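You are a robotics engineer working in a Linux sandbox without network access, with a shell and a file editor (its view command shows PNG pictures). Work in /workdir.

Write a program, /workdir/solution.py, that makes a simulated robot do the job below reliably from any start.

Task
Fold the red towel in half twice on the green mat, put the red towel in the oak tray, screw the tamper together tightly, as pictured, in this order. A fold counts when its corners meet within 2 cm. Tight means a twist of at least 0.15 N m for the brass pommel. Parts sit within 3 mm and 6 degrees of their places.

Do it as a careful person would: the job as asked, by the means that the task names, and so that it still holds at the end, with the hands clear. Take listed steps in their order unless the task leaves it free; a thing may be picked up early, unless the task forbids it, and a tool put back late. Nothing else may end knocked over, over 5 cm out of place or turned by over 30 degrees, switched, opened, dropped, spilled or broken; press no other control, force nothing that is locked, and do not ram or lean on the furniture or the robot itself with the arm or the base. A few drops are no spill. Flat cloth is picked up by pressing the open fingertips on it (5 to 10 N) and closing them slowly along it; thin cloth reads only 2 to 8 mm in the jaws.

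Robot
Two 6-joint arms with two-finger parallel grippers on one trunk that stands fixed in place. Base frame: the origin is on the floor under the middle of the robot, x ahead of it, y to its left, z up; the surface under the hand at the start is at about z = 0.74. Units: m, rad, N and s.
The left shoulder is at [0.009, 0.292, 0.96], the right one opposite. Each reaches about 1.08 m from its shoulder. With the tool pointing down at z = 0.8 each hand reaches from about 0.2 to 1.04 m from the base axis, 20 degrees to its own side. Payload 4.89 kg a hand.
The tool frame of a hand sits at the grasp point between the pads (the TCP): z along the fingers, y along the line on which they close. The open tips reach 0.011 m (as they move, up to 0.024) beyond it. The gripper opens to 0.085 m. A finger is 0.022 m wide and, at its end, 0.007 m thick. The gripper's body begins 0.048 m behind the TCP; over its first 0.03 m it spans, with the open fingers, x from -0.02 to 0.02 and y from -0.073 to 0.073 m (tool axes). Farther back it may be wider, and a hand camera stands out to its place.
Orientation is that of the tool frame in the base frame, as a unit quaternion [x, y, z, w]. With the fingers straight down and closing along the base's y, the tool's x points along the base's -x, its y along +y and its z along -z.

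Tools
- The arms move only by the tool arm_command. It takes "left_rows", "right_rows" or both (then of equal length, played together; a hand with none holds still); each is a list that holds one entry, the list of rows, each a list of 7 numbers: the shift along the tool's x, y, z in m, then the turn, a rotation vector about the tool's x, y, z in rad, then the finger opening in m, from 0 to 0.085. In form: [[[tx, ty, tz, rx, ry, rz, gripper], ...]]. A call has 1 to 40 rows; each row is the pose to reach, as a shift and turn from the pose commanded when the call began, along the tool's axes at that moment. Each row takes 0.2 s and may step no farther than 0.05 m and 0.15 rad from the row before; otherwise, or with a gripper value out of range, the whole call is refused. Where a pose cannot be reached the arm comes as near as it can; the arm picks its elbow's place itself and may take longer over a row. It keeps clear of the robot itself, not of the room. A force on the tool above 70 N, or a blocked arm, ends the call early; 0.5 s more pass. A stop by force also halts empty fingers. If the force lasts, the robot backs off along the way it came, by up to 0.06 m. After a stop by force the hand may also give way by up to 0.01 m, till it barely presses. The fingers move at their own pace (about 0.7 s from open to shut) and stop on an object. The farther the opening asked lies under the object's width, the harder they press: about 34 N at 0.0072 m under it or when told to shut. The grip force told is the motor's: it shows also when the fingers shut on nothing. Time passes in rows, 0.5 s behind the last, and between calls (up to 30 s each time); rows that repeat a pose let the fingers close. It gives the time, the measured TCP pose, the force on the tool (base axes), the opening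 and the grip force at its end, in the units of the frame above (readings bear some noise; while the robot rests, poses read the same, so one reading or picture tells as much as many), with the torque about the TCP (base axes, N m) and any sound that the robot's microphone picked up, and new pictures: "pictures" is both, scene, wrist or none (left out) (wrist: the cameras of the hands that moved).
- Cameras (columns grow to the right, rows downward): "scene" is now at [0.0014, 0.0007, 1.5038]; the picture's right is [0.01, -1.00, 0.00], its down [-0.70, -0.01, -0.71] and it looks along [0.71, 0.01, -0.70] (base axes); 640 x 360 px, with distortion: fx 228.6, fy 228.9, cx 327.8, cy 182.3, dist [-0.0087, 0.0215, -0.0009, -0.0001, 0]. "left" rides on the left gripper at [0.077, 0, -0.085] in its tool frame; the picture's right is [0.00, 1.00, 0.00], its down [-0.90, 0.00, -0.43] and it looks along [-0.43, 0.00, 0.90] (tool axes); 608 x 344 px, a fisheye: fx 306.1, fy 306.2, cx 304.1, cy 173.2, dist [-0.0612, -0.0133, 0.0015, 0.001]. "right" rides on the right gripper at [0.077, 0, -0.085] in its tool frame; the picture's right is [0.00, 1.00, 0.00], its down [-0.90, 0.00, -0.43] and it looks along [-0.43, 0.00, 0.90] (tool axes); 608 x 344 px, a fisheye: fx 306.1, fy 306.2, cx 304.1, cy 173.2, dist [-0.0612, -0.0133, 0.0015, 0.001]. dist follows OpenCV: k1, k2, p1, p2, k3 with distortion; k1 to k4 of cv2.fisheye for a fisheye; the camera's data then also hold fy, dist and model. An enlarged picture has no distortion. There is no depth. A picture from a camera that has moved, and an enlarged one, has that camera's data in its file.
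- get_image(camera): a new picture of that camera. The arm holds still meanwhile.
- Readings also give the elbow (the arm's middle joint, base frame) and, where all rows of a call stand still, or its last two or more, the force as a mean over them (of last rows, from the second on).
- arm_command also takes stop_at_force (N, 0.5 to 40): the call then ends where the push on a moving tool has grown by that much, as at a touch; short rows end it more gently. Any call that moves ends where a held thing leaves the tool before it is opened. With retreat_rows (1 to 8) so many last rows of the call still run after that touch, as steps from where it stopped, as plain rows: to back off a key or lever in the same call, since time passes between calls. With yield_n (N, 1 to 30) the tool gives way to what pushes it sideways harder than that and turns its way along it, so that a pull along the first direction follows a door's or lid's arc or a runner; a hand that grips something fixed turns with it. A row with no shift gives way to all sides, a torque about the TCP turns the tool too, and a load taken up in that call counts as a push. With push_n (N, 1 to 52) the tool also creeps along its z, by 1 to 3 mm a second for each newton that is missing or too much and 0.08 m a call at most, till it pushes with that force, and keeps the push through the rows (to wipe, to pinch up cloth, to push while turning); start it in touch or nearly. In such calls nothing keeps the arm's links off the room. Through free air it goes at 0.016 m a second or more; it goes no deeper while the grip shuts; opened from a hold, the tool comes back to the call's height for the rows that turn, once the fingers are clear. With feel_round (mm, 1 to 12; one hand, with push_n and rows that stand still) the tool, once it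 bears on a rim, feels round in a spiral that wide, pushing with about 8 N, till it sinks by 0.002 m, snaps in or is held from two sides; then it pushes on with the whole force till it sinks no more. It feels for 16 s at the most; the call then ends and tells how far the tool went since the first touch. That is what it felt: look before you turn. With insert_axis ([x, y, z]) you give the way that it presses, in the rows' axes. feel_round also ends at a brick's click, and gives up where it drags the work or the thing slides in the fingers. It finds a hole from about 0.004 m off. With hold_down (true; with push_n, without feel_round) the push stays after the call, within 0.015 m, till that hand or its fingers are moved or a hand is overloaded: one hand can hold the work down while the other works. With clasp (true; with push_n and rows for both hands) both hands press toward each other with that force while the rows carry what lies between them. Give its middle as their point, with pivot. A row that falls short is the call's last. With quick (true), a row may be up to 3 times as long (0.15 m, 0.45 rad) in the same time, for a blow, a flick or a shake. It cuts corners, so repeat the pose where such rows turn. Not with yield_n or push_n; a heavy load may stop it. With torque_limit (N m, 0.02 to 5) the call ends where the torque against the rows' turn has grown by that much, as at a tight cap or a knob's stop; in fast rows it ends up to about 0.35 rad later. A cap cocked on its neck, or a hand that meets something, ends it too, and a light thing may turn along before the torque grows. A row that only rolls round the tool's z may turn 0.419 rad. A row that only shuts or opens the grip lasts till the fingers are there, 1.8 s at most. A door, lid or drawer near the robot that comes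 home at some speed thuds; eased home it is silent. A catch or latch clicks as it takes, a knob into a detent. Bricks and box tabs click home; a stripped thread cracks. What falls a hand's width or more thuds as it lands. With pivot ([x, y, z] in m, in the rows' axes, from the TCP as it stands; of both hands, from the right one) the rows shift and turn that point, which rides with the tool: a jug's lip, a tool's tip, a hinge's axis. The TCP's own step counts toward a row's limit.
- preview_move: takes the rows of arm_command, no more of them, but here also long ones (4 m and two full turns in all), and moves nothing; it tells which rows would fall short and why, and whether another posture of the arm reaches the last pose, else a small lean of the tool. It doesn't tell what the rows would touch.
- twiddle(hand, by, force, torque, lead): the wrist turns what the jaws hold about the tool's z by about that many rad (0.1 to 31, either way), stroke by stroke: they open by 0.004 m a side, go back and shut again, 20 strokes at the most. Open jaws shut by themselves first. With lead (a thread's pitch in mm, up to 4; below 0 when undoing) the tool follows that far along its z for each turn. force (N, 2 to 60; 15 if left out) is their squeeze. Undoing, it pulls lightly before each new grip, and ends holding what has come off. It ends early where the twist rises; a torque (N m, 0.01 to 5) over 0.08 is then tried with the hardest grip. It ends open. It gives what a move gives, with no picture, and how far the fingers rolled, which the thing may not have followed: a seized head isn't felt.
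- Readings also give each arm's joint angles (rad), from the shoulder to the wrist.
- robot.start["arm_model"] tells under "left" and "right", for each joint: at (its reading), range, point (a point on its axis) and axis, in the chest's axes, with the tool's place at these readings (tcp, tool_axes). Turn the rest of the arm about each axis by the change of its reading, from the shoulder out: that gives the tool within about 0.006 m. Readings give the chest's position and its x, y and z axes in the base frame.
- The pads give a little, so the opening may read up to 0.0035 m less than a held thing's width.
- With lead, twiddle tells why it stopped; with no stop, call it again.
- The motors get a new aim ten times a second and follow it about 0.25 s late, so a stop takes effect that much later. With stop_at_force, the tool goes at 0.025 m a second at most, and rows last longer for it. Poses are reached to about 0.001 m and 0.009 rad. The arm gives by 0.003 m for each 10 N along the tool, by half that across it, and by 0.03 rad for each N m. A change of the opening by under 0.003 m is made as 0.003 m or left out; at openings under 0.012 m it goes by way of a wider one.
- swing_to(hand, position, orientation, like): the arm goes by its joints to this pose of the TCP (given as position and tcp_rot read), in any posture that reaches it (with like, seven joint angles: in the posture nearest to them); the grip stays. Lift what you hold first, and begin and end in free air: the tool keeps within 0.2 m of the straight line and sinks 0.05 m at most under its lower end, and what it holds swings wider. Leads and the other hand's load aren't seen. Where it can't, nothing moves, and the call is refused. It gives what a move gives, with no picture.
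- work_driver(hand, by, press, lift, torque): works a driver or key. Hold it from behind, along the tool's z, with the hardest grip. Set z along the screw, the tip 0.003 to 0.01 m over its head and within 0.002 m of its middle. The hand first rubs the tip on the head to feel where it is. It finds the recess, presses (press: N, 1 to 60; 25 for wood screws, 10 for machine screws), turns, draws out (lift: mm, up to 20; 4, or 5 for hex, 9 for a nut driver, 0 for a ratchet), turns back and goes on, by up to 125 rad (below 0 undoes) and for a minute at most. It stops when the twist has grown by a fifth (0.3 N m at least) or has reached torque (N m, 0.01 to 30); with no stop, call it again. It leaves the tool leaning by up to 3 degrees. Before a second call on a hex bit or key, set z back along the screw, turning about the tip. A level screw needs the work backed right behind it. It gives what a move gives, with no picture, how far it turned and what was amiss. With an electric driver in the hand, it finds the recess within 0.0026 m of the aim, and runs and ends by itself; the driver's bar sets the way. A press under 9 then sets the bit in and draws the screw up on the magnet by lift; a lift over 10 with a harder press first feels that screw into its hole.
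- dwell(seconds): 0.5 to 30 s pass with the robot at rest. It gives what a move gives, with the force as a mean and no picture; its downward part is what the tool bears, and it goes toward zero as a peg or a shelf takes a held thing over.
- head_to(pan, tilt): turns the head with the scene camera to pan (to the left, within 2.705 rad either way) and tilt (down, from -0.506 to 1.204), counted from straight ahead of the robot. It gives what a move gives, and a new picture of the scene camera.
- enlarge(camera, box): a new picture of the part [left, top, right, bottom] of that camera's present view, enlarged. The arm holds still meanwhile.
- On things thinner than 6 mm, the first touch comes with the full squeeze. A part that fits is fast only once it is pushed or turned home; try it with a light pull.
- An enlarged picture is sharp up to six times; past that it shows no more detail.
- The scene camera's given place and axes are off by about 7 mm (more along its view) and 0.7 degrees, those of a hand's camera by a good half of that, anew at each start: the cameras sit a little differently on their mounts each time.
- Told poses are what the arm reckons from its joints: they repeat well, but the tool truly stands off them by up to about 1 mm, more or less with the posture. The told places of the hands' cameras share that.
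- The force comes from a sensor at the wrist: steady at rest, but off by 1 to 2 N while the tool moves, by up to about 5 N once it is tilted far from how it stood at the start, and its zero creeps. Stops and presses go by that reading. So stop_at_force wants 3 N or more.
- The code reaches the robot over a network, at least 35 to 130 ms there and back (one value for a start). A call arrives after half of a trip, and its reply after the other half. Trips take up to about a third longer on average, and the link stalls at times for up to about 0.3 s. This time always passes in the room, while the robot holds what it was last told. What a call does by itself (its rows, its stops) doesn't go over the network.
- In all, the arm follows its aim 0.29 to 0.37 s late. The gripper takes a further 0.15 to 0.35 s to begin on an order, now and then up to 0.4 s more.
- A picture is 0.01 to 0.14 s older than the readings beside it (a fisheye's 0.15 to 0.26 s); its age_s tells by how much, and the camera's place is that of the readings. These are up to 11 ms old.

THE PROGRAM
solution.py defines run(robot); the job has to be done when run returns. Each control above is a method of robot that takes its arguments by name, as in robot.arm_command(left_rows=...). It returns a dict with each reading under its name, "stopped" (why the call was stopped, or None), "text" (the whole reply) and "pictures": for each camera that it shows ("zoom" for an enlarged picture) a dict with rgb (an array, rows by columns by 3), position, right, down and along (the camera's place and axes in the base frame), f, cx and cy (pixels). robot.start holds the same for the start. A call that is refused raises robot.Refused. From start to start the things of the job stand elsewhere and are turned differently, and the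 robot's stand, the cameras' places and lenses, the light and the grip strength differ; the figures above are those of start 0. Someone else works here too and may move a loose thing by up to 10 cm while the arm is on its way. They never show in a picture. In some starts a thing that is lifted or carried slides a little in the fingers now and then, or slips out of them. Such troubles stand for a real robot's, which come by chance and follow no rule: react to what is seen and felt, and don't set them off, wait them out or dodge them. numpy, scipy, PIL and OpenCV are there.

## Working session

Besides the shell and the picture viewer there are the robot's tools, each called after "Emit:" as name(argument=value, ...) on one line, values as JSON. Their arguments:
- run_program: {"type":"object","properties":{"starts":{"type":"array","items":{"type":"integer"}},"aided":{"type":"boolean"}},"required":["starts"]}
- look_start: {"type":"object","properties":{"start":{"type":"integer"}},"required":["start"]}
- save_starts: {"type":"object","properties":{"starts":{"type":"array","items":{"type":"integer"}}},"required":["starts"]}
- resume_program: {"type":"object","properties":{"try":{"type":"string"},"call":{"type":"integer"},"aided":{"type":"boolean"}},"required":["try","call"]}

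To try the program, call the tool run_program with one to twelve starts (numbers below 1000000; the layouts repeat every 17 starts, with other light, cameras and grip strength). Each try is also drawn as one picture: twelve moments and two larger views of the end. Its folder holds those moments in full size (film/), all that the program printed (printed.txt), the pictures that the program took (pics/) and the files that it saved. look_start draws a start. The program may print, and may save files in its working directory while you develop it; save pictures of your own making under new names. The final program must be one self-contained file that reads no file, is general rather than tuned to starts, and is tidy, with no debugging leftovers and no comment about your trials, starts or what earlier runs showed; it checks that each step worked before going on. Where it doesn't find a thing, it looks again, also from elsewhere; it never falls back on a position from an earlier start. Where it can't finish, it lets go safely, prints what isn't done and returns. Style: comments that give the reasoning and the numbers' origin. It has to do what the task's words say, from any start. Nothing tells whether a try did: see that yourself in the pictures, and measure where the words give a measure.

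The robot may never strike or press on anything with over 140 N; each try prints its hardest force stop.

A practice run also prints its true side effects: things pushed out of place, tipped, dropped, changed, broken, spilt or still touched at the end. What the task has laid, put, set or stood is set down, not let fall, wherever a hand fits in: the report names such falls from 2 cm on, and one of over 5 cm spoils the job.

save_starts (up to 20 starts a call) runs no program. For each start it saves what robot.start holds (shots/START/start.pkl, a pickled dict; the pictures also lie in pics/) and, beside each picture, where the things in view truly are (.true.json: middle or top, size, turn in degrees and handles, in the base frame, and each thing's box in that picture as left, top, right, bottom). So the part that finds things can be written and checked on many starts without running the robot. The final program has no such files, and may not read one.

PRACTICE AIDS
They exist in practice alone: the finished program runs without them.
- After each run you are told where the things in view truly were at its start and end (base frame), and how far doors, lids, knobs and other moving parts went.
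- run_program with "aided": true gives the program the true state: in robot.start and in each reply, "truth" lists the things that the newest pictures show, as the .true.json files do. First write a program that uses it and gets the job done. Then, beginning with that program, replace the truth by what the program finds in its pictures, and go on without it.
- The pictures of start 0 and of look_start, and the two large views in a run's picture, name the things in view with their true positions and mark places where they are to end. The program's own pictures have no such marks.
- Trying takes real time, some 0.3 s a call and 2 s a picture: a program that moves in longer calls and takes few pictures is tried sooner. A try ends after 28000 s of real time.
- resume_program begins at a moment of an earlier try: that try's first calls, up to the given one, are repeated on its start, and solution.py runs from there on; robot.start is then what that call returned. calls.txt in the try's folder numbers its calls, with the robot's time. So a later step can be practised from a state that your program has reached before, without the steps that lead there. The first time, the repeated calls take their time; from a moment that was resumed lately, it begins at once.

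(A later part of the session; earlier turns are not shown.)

View /workdir/m.png

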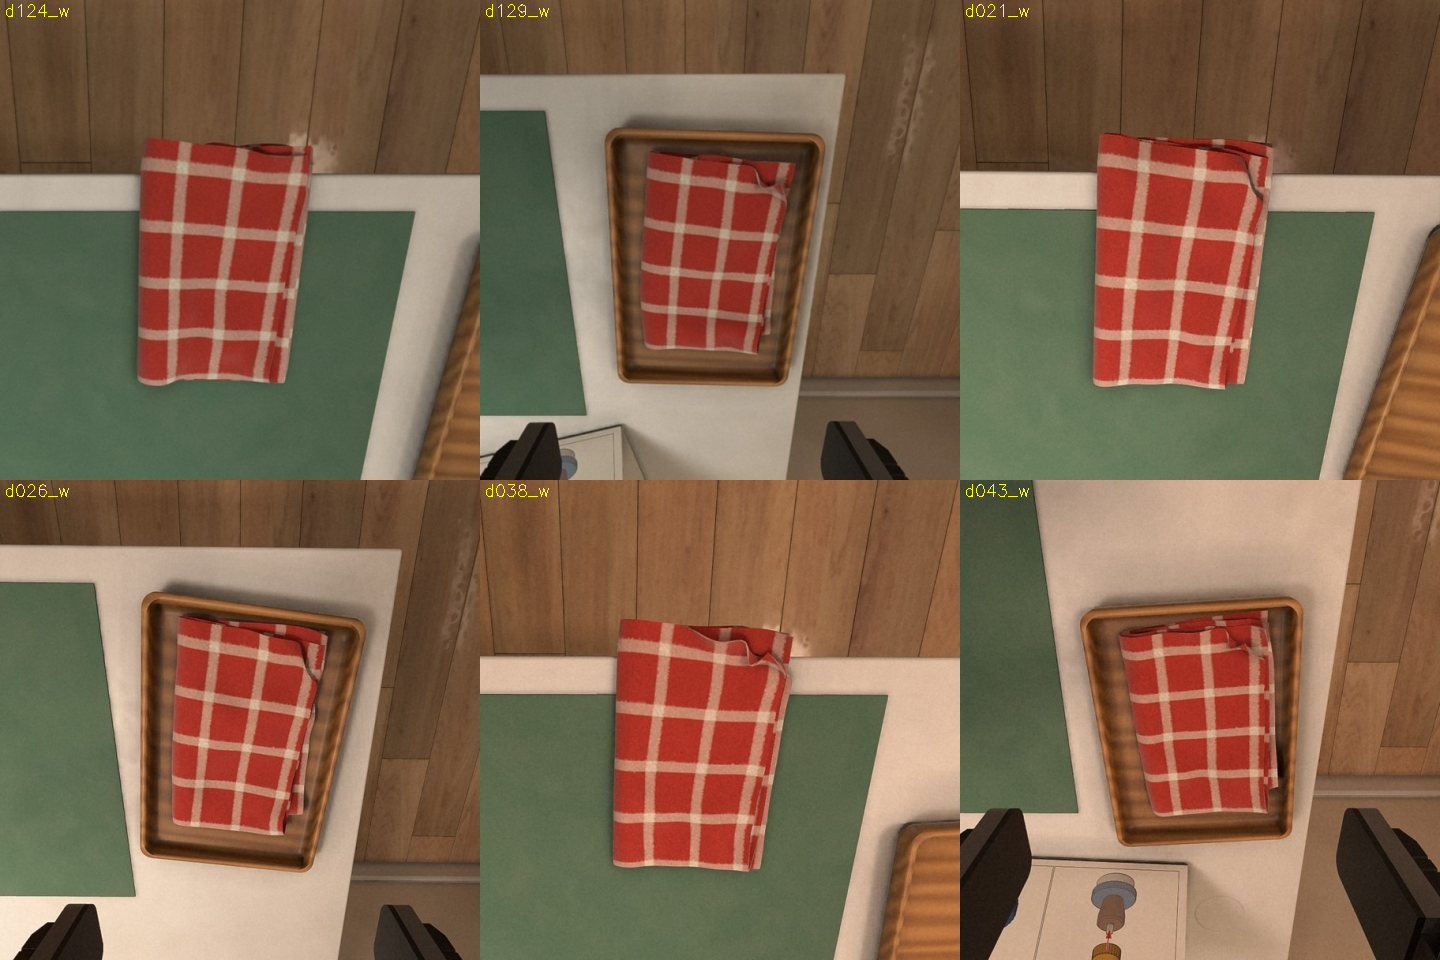

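```bash
cd /workdir; grep -n -B4 -A2 "ironed" runs/065_start15/log.txt | tail -32 | head -16 | cut -c1-200; echo; grep -n -B3 -A2 "ironed" runs/065_start12/log.txt | head -8 | cut -c1-200; echo;  grep -n -B3 -A1 "ironed" runs/065_start26/log.txt | sed -n 14,30p | cut -c1-200; head -c 600 runs/065_start15/calls.txt
```

```text
71-[246s] look [[611,-180,743],[597,166,751],[837,188,749],[841,-149,759]] 0.98 [233,241,346,337,432,399] w 85.3 40.0 
72-  sheet 0.985 box [247, 367] 0.03 d [246, 244] w [363, 359] [595, 181] 11 [609, -181] 3 [841, 193] 4 [852, -165] 10
73:[258s] ironed [[612,-180,743],[598,166,751],[838,189,745],[845,-153,759]] 0.98 [235,241,346,342,433,404] w 65.6 64.8 
74-[261s] look [[612,-180,743],[598,166,751],[838,189,745],[845,-153,759]] 0.98 [235,241,346,342,433,404] w 85.3 40.0 
75-  sheet 0.988 box [249, 366] 0.04 d [250, 243] w [363, 355] [594, 180] 11 [608, -182] 4 [843, 193] 7 [851, -161] 1
76:[274s] ironed [[597,-160,746],[582,183,779],[813,208,747],[832,-138,759]] 0.98 [236,235,345,347,427,407] w 65.6 40.0 
77-[278s] look [[597,-160,745],[572,178,741],[791,216,745],[830,-130,759]] 0.97 [235,222,339,348,423,402] w 85.3 40.0 
78-  sheet 0.971 box [247, 361] 0.12 d [239, 239] w [352, 362] [557, 188] 23 [600, -161] 1 [794, 220] 4 [838, -139] 3
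--
156-  span 0.297 length 0.222
157-[531s] laid [[826,162,762],[812,-153,763],[613,-181,750],[612,169,752]] 0.88 [214,201,315,350,404,379] w 2.0 2.4 
158-[538s] look [[852,173,747],[852,-162,758],[614,-181,750],[613,169,752]] 0.94 [239,239,335,350,427,408] w 85.3 40.4 
159-  sheet 0.993 box [248, 364] 0.0 d [246, 242] w [358, 358] [610, 177] 5 [611, -181] 2 [856, 180] 5 [854, -178] 5
160:[549s] ironed [[861,159,743],[871,-181,778],[634,-195,750],[621,156,752]] 0.96 [240,239,342,351,421,420] w 64.8 66.0 
161-[552s] look [[902,-41,741],[749,-326,744],[621,-213,746],[690,71,752]] 0.75 [240,171,323,292,329,401] w 84.8 39.6 
162-  sheet 0.74 box [246, 322] -0.48 d [255, 247] w [284, 316] [692, 81] 7 [561, -170] 69 [916, -41] 24 [760, -316] 6

71-[259s] laid [[809,122,754],[827,-185,753],[615,-197,743],[623,153,743]] 0.92 [189,213,308,350,374,395] w 2.1 2.9 
72-[266s] look [[866,145,754],[825,-182,756],[615,-196,743],[626,153,743]] 0.95 [240,211,330,349,424,390] w 85.3 39.5 
73-  sheet 0.986 box [253, 366] -0.03 d [251, 232] w [361, 356] [621, 161] 9 [613, -199] 4 [873, 152] 0 [846, -202] 8
74:[278s] ironed [[868,146,747],[858,-202,795],[622,-203,743],[628,149,743]] 0.99 [240,242,351,352,427,423] w 65.3 65.5 
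75-[281s] look [[917,-75,748],[735,-342,775],[595,-264,743],[713,53,743]] 0.83 [241,163,324,338,373,397] w 85.3 40.3 
76-  sheet 0.818 box [247, 351] -0.51 d [249, 258] w [314, 344] [709, 61] 9 [557, -213] 50 [920, -70] 6 [759, -374] 16
--
295-[1034s] laid [[828,-192,753],[826,131,767],[614,147,743],[630,-185,765]] 0.92 [198,214,323,333,401,372] w 2.3 1.6 

103-[358s] look [[629,206,743],[626,-142,751],[857,-147,745],[844,175,773]] 0.95 [219,231,348,323,420,385] w 84.8 40.7 
104-  sheet 0.964 box [247, 363] -0.02 d [227, 246] w [361, 349] [627, 207] 2 [612, -152] 14 [855, 195] 6 [859, -154] 6
105:[369s] ironed [[631,206,743],[627,-137,752],[857,-148,745],[870,189,747]] 0.98 [240,230,343,337,420,407] w 65.1 65.5 
106-[372s] look [[631,206,743],[627,-137,752],[857,-148,745],[870,189,747]] 0.98 [240,230,343,337,420,407] w 85.3 39.7 
107-  sheet 0.991 box [249, 366] -0.05 d [249, 246] w [355, 359] [631, 208] 2 [613, -146] 13 [881, 203] 16 [859, -155] 6
108:[383s] ironed [[660,236,741],[641,-111,752],[870,-131,746],[890,209,774]] 0.99 [234,230,348,342,423,406] w 65.5 39.7 
109-[386s] look [[660,236,741],[641,-111,752],[871,-131,745],[895,207,749]] 0.99 [237,231,348,339,423,407] w 85.3 39.7 
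--
111-   preview: right hand would fall short: row 14, 15, 16 (row 14: the arm would meet the other arm; short by 0.006 m and 0.052 rad; no clear posture reaches the la
112-   preview: right hand would fall short: row 14, 15, 16 (row 14: the arm would meet the other arm; short by 0.006 m and 0.052 rad; no clear posture reaches the la
113-   preview: right hand would fall short: row 14, 15, 16 (row 14: the arm would meet the other arm; short by 0.006 m and 0.052 rad; no clear posture reaches the la
114:[401s] ironed [[660,235,741],[638,-113,746],[870,-131,745],[895,206,749]] 0.99 [237,233,349,338,422,410] w 85.3 64.9 
115-[405s] look [[660,235,741],[638,-113,746],[870,-131,745],[895,206,749]] 0.99 [237,233,349,338,422,410] w 85.3 39.9 
--
135-    TEXT ['left hand out of reach, approached as far as the arm can: row 3 (row 3: joint 6 at its end (1 is at the shoulder); short by 0.004 m and 0.035 rad)']
136-[480s] free [[558,138,766],[567,124,761],[555,142,739],[563,136,744]] 0.26 [23,31,17,11,27,21] w 22.1 22.1 
137-    TEXT ['left hand out of reach, approached as far as the arm can: row 1 (row 1: joint 6 at its end (1 is at the shoulder); short by 0.024 m and 0.017 rad)']
1 5.3 s arm_command
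2 8.6 s arm_command
3 12.0 s arm_command
4 12.5 s preview_move
5 14.2 s arm_command
6 14.3 s get_image
7 14.6 s preview_move
8 14.7 s preview_move
9 18.8 s arm_command
10 20.4 s arm_command
11 22.7 s arm_command
12 26.0 s arm_command
13 27.1 s arm_command
14 30.6 s arm_command
15 33.4 s arm_command
16 33.4 s get_image
17 33.5 s enlarge
18 40.5 s arm_command
19 43.0 s arm_command
20 44.1 s arm_command
21 44.2 s preview_move
22 47.3 s arm_command
23 47.4 s get_image
24 47.7 s preview_move
25 47.8 s preview_move
26 51.5 s arm_command
27 53.1 s arm_command
28 55.4 s arm_command
```

```bash
cd /workdir; cat > dev/corners.py <<'EOF'
import re,sys,ast,numpy as np,itertools
names=['NL','NR','FL','FR']
def md(C,k): return int(max(np.linalg.norm((a-b)[:k]) for a,b in itertools.combinations(C,2)))
for d in sys.argv[1:]:
    L=open(d+'/log.txt').read().split('\n'); st=None
    for l in L:
        m=re.match(r'\[\d+s\] ([a-zA-Z ]+) (\[\[.*?\]\])',l)
        if m: tag,C=m[1],np.array(ast.literal_eval(m[2]))
        if m2:=re.match(r'\s+sheet .* (\[.*?\]) (\d+) (\[.*?\]) (\d+) (\[.*?\]) (\d+) (\[.*?\]) (\d+)$',l):
            sheet=[(np.array(ast.literal_eval(m2[2*k+1])),int(m2[2*k+2])) for k in range(4)]
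            if st: st['looks'].append(C[st['ids']])
        if 'ridges' in l:
            ids=[int(np.linalg.norm(C[:,:2]-p,axis=1).argmin()) for p,_ in sheet]
            st=dict(ids=ids,looks=[],txt=' '.join(f"{n}{'*' if i%2 else ' '}b{b:<2d}z{C[i,2]-743:<2d}" for n,i,(p,b) in zip(names,ids,sheet)))
        if st and (l.startswith('MISHAP') or (m and tag=='END')):
            out=''
            for k,S in enumerate(st['looks'][:3]):
                if k==0: out+=f" | f1 N{int(np.linalg.norm((S[0]-S[1])[:2])):2d} F{int(np.linalg.norm((S[2]-S[3])[:2])):2d}"
                else:
                    off=np.linalg.norm(S[:,:2]-np.median(S[:,:2],0),axis=1).astype(int)
                    out+=f" | {md(S,2):2d}/{md(S,3):2d} o{off.tolist()} z{(S[:,2]-S[:,2].min()).tolist()}".replace(', ',',')
            print(f"{d[5:].replace('start',''):8s}",st['txt'],out,'' if l[0]=='[' else l[-16:]); st=None
EOF
python3 dev/corners.py runs/06[0-5]_*
```

```text
060_1    NL*b5 z0  NR b3 z0  FL b2 z14 FR*b4 z16  ld not get there
060_109  NL b4 z0  NR*b6 z0  FL*b2 z16 FR b3 z4   | f1 N 1 F 6 | 11/14 o[4,7,5,4] z[8,9,5,0] 
060_114  NL*b3 z0  NR b2 z0  FL b6 z4  FR*b4 z13  | f1 N 7 F 8 |  9/10 o[1,0,2,6] z[5,7,3,0] yers were caught
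061_1    NL b4 z1  NR*b5 z0  FL*b0 z15 FR b1 z3   | f1 N 5 F14 | 17/18 o[5,6,5,11] z[3,5,11,0] 
061_114  NL b5 z0  NR*b0 z0  FL*b1 z19 FR b4 z0   | f1 N 6 F17 | 25/26 o[5,13,5,12] z[11,6,7,0] 
061_2    NL b3 z4  NR*b2 z1  FL*b3 z20 FR b3 z7   | f1 N 8 F20 | 19/28 o[2,5,1,13] z[22,21,22,0] 
061_8    NL b4 z0  NR*b0 z6  FL*b2 z19 FR b3 z8   | f1 N 2 F16 | 10/23 o[2,3,2,8] z[20,21,22,0] 
063_0    NL*b8 z0  NR b4 z0  FL b4 z7  FR*b10z1   | f1 N11 F19 | 13/18 o[6,4,6,6] z[13,11,0,0] yers were caught
063_10   NL*b8 z5  NR b5 z0  FL b5 z0  FR*b10z12  | f1 N11 F13 | 25/26 o[16,4,9,4] z[15,13,10,0] | 25/25 o[21,4,5,4] z[4,7,7,0] 
063_11   NL b5 z0  NR*b6 z13 FL*b8 z18 FR b1 z0   | f1 N 2 F15 | 10/21 o[1,7,1,5] z[15,19,15,0] | 11/19 o[1,7,0,4] z[15,15,15,0] 
063_6    NL b2 z0  NR*b6 z0  FL*b7 z3  FR b4 z2   | f1 N 7 F 9 |  8/13 o[2,5,3,2] z[12,10,0,0] | 13/17 o[5,1,4,8] z[11,10,0,0] lded in the tray
064_0    NL b4 z0  NR*b1 z0  FL*b2 z18 FR b1 z0   | f1 N 3 F13 | 14/16 o[3,9,1,5] z[13,9,4,0] | 20/20 o[3,12,3,9] z[10,4,2,0] 
064_11   NL b3 z0  NR*b7 z0  FL*b3 z18 FR b1 z8   | f1 N 6 F15 | 11/14 o[0,3,7,0] z[14,14,10,0] | 12/12 o[4,4,7,4] z[4,6,2,0] lded in the tray
064_11   NL b2 z0  NR*b4 z18 FL*b4 z9  FR b5 z0   | f1 N 5 F 9 |  7/23 o[4,3,2,4] z[14,22,10,0] | 11/23 o[2,9,1,2] z[12,21,9,0] 
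064_3    NL*b0 z0  NR b3 z3  FL b2 z5  FR*b2 z4   | f1 N11 F 7 | 11/14 o[0,8,3,0] z[10,12,5,0] |  8/ 9 o[0,5,2,0] z[6,8,5,0] 
064_6    NL*b3 z0  NR b2 z3  FL b10z0  FR*b9 z5   | f1 N 9 F11 | 14/15 o[6,4,8,6] z[8,9,2,0] | 15/17 o[7,6,9,5] z[7,9,2,0] 
064_7    NL b4 z1  NR*b3 z0  FL*b4 z7  FR b8 z1   | f1 N 5 F 8 |  6/10 o[3,3,2,2] z[6,8,2,0] |  9/16 o[1,7,1,3] z[14,14,7,0] 
065_12   NL b4 z0  NR*b10z22 FL*b9 z5  FR b6 z1   | f1 N46 F30 st fold is askew
065_12   NL b0 z4  NR*b5 z0  FL*b9 z10 FR b3 z0   | f1 N11 F15 | 11/16 o[3,2,4,6] z[12,14,2,0] | 19/33 o[6,13,3,3] z[19,29,6,0] 
065_14   NL b6 z0  NR*b8 z0  FL*b4 z16 FR b5 z1   | f1 N21 F10 | 35/35 o[3,28,3,7] z[13,6,15,0] | 34/34 o[3,30,3,6] z[6,0,7,0] 
065_15   NL b3 z0  NR*b5 z0  FL*b5 z5  FR b3 z4   | f1 N11 F11 | 14/17 o[9,4,4,6] z[11,14,5,0] | 16/16 o[10,5,6,5] z[5,8,2,0] 
065_22   NL b1 z0  NR*b5 z9  FL*b1 z10 FR b4 z9   | f1 N14 F11 | 13/23 o[2,8,1,5] z[13,19,14,0] | 14/22 o[2,10,1,3] z[9,17,9,0] 
065_24   NL b6 z-2 NR*b4 z0  FL*b10z8  FR b5 z3   | f1 N10 F12 | 13/20 o[3,5,4,7] z[18,16,3,0] | 10/18 o[4,6,4,5] z[16,15,0,1] 
065_26   NL b5 z-2 NR*b11z3  FL*b7 z6  FR b5 z2   | f1 N11 F 9 | 22/30 o[2,14,2,7] z[27,21,5,0] | 29/34 o[2,20,2,10] z[18,17,8,0] 
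065_27   NL*b7 z0  NR b3 z0  FL b1 z1  FR*b0 z6   | f1 N11 F18 | 17/17 o[5,5,6,10] z[10,7,3,0] | 16/16 o[4,4,6,10] z[15,9,4,0] 
```

```bash
cd /workdir; cat dev/exp15.txt; cut -c1-150 runs/062_start2/log.txt | grep -v sheet; grep -l "patted" runs/*/log.txt; grep -h -B1 -A0 "patted" runs/*/log.txt | cut -c1-150 | head -30
```

```text
def iron2(arms, pinches, pin, arch, push=5):
    def pose(p, gap, lift, clear=0.003):
        tilt = Rot.from_rotvec(clear / (gap + 0.007) * np.array([-p.inward[1], p.inward[0], 0]))
        return p.over(p.edge + p.inward * (pin - gap / 2), lift + clear/3, gap, tilt * down(p.yaw, p.nod))
    wide = pin - 0.009
    asked = np.r_[[0.013] * 4, np.linspace(0.013, wide, 8)[1:], wide, wide]
    clear = [0.003]*len(asked)
    if arch:
        asked = np.r_[asked, wide, wide, wide, wide-arch/2, wide-arch, wide-arch, wide-arch]; clear += [0]*7
    arms.arrive({p.hand: pose(p, asked[0], 0.05) for p in pinches})
    arms.follow({p.hand: pose(p, asked[0], 0.002) for p in pinches}, settle=1)
    arms.play({p.hand: [pose(p, reached, 0.002, c)[:2] + (gap,) for gap, reached, c in zip(asked, np.r_[asked[0], asked], clear)]
               for p in pinches}, push_n=push)
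    TW(arms, 'pressed')
    arms.follow({p.hand: (arms.pos[p.hand] + 0.04 * UP, None, None) for p in pinches},settle=2)
    TW(arms, 'ironed')
def run(robot):
    cell=from_log(robot,'061_start2'); arms=cell.arms
    sheet=Sheet(look_down(cell))
    for pin,arch in ((0.07,0),(0.07,0.012),(0.07,0.02),(0.055,0.016)):
        LOG('variant',pin,arch)
        iron2(arms,[Pinch(cell, h, sheet.tip(FAR, h), SIDE[h] * sheet.box.axes[1]) for h in HANDS],pin,arch)
        sheet=Sheet(look_down(cell))
[122s] look [[712,219,747],[699,-135,744],[928,-134,759],[929,185,761]] 0.98 [220,229,354,319,414,394] w 85.3 39.6 
variant 0.07 0
[130s] pressed [[712,219,747],[699,-135,744],[932,-150,744],[947,201,758]] 0.99 [236,233,354,352,430,418] w 61.6 61.6 
[131s] ironed [[712,219,747],[699,-135,744],[935,-146,751],[948,201,758]] 0.99 [237,236,354,347,428,418] w 60.8 60.8 
[134s] look [[712,219,747],[699,-135,744],[935,-146,751],[948,201,758]] 0.99 [237,236,354,347,428,418] w 84.8 40.0 
variant 0.07 0.012
[145s] pressed [[720,223,747],[699,-129,744],[930,-132,742],[953,210,743]] 0.98 [233,231,353,343,412,424] w 48.0 48.0 
[146s] ironed [[720,223,747],[699,-129,744],[935,-137,744],[951,210,754]] 0.99 [231,236,353,348,419,423] w 47.6 48.0 STOP stopped in row 3 (left hand)
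[149s] look [[720,223,747],[699,-129,744],[935,-137,744],[951,210,754]] 0.99 [231,236,353,348,419,423] w 85.3 39.6 
variant 0.07 0.02
[160s] pressed [[724,225,746],[701,-125,744],[929,-128,743],[942,200,742]] 0.96 [219,228,351,328,408,405] w 40.4 40.8 
[161s] ironed [[724,225,746],[701,-125,744],[932,-133,749],[944,208,744]] 0.97 [221,231,351,341,414,412] w 40.0 40.4 STOP stopped in row 3 (right hand
[164s] look [[724,225,746],[701,-125,744],[932,-133,749],[944,208,744]] 0.97 [221,231,351,341,414,412] w 84.8 40.4 
variant 0.055 0.016
[176s] pressed [[725,226,746],[701,-125,744],[930,-122,742],[949,207,743]] 0.97 [225,229,352,330,404,414] w 29.1 30.4 
[177s] ironed [[725,226,746],[701,-125,744],[935,-130,743],[954,212,745]] 0.98 [229,234,352,343,413,421] w 28.8 30.0 STOP stopped in row 3 (right hand
[180s] look [[725,226,746],[701,-125,744],[935,-130,743],[954,212,745]] 0.98 [229,234,352,343,413,421] w 85.3 40.0 
runs/010_start3/log.txt
runs/053_start3/log.txt
[96s/17] pat [[0.632, 0.073, 0.761], [0.643, -0.254, 0.745], [0.639, -0.273, 0.742], [0.625, 0.08, 0.743]] 0.45 | [0.686, 0.205, 0.97] 85.2 [0.654, -0
[98s/21] patted [[0.632, 0.073, 0.761], [0.641, -0.255, 0.751], [0.638, -0.272, 0.743], [0.625, 0.08, 0.743]] 0.45 | [0.686, 0.205, 0.97] 85.2 [0.653,
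--
[114s/78] pat [[0.628, 0.067, 0.744], [0.65, -0.261, 0.758], [0.64, -0.273, 0.743], [0.625, 0.08, 0.743]] 0.45 | [0.622, 0.063, 0.745] 0.0 [0.686, -0.
[116s/81] patted [[0.627, 0.066, 0.754], [0.65, -0.261, 0.758], [0.64, -0.273, 0.743], [0.625, 0.08, 0.743]] 0.45 | [0.621, 0.063, 0.783] 0.0 [0.686, 
--
[95s] pat [[861,90,745],[872,-255,742],[638,-274,743],[617,81,743]] 0.97 [244,235,345,356,427,422] w 84.8 0.0 
[96s] patted [[861,90,745],[869,-253,753],[638,-274,743],[617,81,743]] 0.97 [244,232,343,356,427,419] w 84.8 0.0 
```

```bash
cd /workdir; for s in 12 14 15 22 24 26 27; do grep -o "^\[[0-9]*s/[0-9]*\]" runs/065_start$s/log.txt | sed -n '1p;$p' | tr '\n' ' '; stat -c '%y' runs/065_start$s/log.txt | cut -c12-19; done; stat -c '%y %n' runs/065_start*/d001_top.jpg | cut -c12-19,36-;  grep -n "go_over\|go over" -B12 -A14 runs/065_start12/log.txt | cut -c1-220
```

```text
[1594s/3082] [2112s/3543] 11:03:35
[360s/668] [720s/987] 10:20:59
[1144s/1859] [1502s/2139] 10:40:34
[444s/808] [803s/1122] 10:23:14
[370s/588] [1120s/1180] 10:24:36
[580s/978] [939s/1322] 10:26:35
[1753s/3217] [2340s/3780] 11:07:33
10:04:44 runs/065_start12/d001_top.jpg
10:04:47 runs/065_start14/d001_top.jpg
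10:05:07 runs/065_start15/d001_top.jpg
10:04:45 runs/065_start21/d001_top.jpg
10:04:45 runs/065_start22/d001_top.jpg
10:05:06 runs/065_start24/d001_top.jpg
10:04:47 runs/065_start26/d001_top.jpg
10:04:47 runs/065_start27/d001_top.jpg
474-HARDSTOP 1799.8 stopped in row 4 (right hand): it sank and bears again, or is held from two sides; the commanded pose is now the measured one
475-[1801s/3251] felt: short -0.1 [767, -10, 814] w 34.1 Fz 1.6 Tz 0.02 t grip [-1, 0, -29] -91 tilt 0 g disc [0, 0, -35] -166 tilt 0 
476-[1810s/3259] shoulder 61.4 [765, -8, 827] w 21.6 Fz 0.9 Tz 0.0 g disc [2, -2, -48] -166 tilt 0 collar [1, -2, -65] -22 tilt 0 t grip [1, -2, -42] -91 tilt 0 
477-   over pommel U0.88 e3 U0.58 e225 U0.50 e626 tilt 0
478-   near pommel U0.90 e2 tilt 0
479-[1833s/3278] gripped [750, -323, 765] w 32.8 Fz 0.7 Tz 0.01 pommel [-3, 0, -16] 40 tilt 0 
480-[1838s/3283] set down [678, -102, 767] w 32.8 Fz 0.9 Tz 0.01 pommel [-3, 0, -16] 33 tilt 0 
481-   near pommel U0.86 e1 tilt 0
482-[1853s/3294] gripped [676, -104, 766] w 34.1 Fz 0.6 Tz 0.01 pommel [-1, 1, -15] 32 tilt 0 
483-[1862s/3301] centred [676, -104, 766] w 32.8 Fz 0.7 Tz 0.0 pommel [0, 0, -15] 33 tilt 0 
484-[1867s/3308] on: short 9.2 miss [0.6 0.  0. ] [764, -8, 840] w 32.8 Fz 1.2 Tz 0.01 pommel [0, 1, -16] 33 tilt 0 g disc [3, -2, -62] -166 tilt 0 
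485-[1885s/3334] felt: short 8.6 [759, -12, 840] w 32.5 Fz 7.2 Tz 0.0 pommel [-1, 0, -15] 35 tilt 1 g disc [8, 2, -61] -166 tilt 0 
486:MISHAP the brass pommel did not go over the stud
487-   over collar U0.54 e2 U0.14 e15 U0.12 e16 tilt 0
488-   near collar U0.52 e2 tilt 0
489-[1916s/3358] gripped [770, -9, 793] w 32.0 Fz 0.6 Tz 0.02 g disc [-2, -1, -14] -165 tilt 1 
490-[1925s/3365] centred [770, -9, 794] w 33.5 Fz 0.5 Tz 0.02 g disc [-3, 0, -15] -165 tilt 0 
491-[1935s/3372] shoulder 61.3 [771, -9, 827] w 22.1 Fz 0.6 Tz 0.03 g disc [-4, 0, -48] -165 tilt 0 collar [-3, 0, -65] -22 tilt 0 t grip [-4, 0, -42] -90 tilt 0 pommel [-96, -93, -76] 35 tilt 0 
492-   over pommel U0.85 e3 L0.67 e472 U0.59 e429 tilt 0
493-   near pommel U0.87 e2 tilt 0
494-[1966s/3400] gripped [678, -103, 766] w 34.1 Fz 0.7 Tz 0.02 pommel [0, 1, -15] 35 tilt 0 
495-[1974s/3406] centred [678, -103, 767] w 32.5 Fz 1.3 Tz 0.01 pommel [0, 0, -16] 35 tilt 0 
496-[1980s/3412] on: short 8.2 miss [-0.2 -0.1  0. ] [769, -10, 840] w 32.5 Fz 0.8 Tz 0.02 pommel [0, 1, -16] 35 tilt 0 g disc [-1, 1, -61] -165 tilt 0 
497-HARDSTOP 1984.7 stopped in row 4 (right hand): it sank and bears again, or is held from two sides; the commanded pose is now the measured one
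498-[1986s/3419] felt: short -0.1 [768, -10, 832] w 32.5 Fz 0.6 Tz 0.02 pommel [0, 0, -16] 35 tilt 0 g disc [0, 0, -53] -165 tilt 0 
499-[1994s/3426] shoulder 81.8 [770, -9, 847] w 22.1 Fz 1.8 Tz 0.03 g disc [-2, -1, -68] -165 tilt 0 collar [-1, -1, -85] -21 tilt 0 t grip [-2, -1, -62] -89 tilt 0 pommel [-2, -1, -31] 35 tilt 0 
500-[2007s/3439] rolled [771, -9, 831] w 34.1 Fz 4.5 Tz 0.03 pommel [-1, 0, -15] -142 tilt 2 g disc [0, -2, -51] -174 tilt 2 
```

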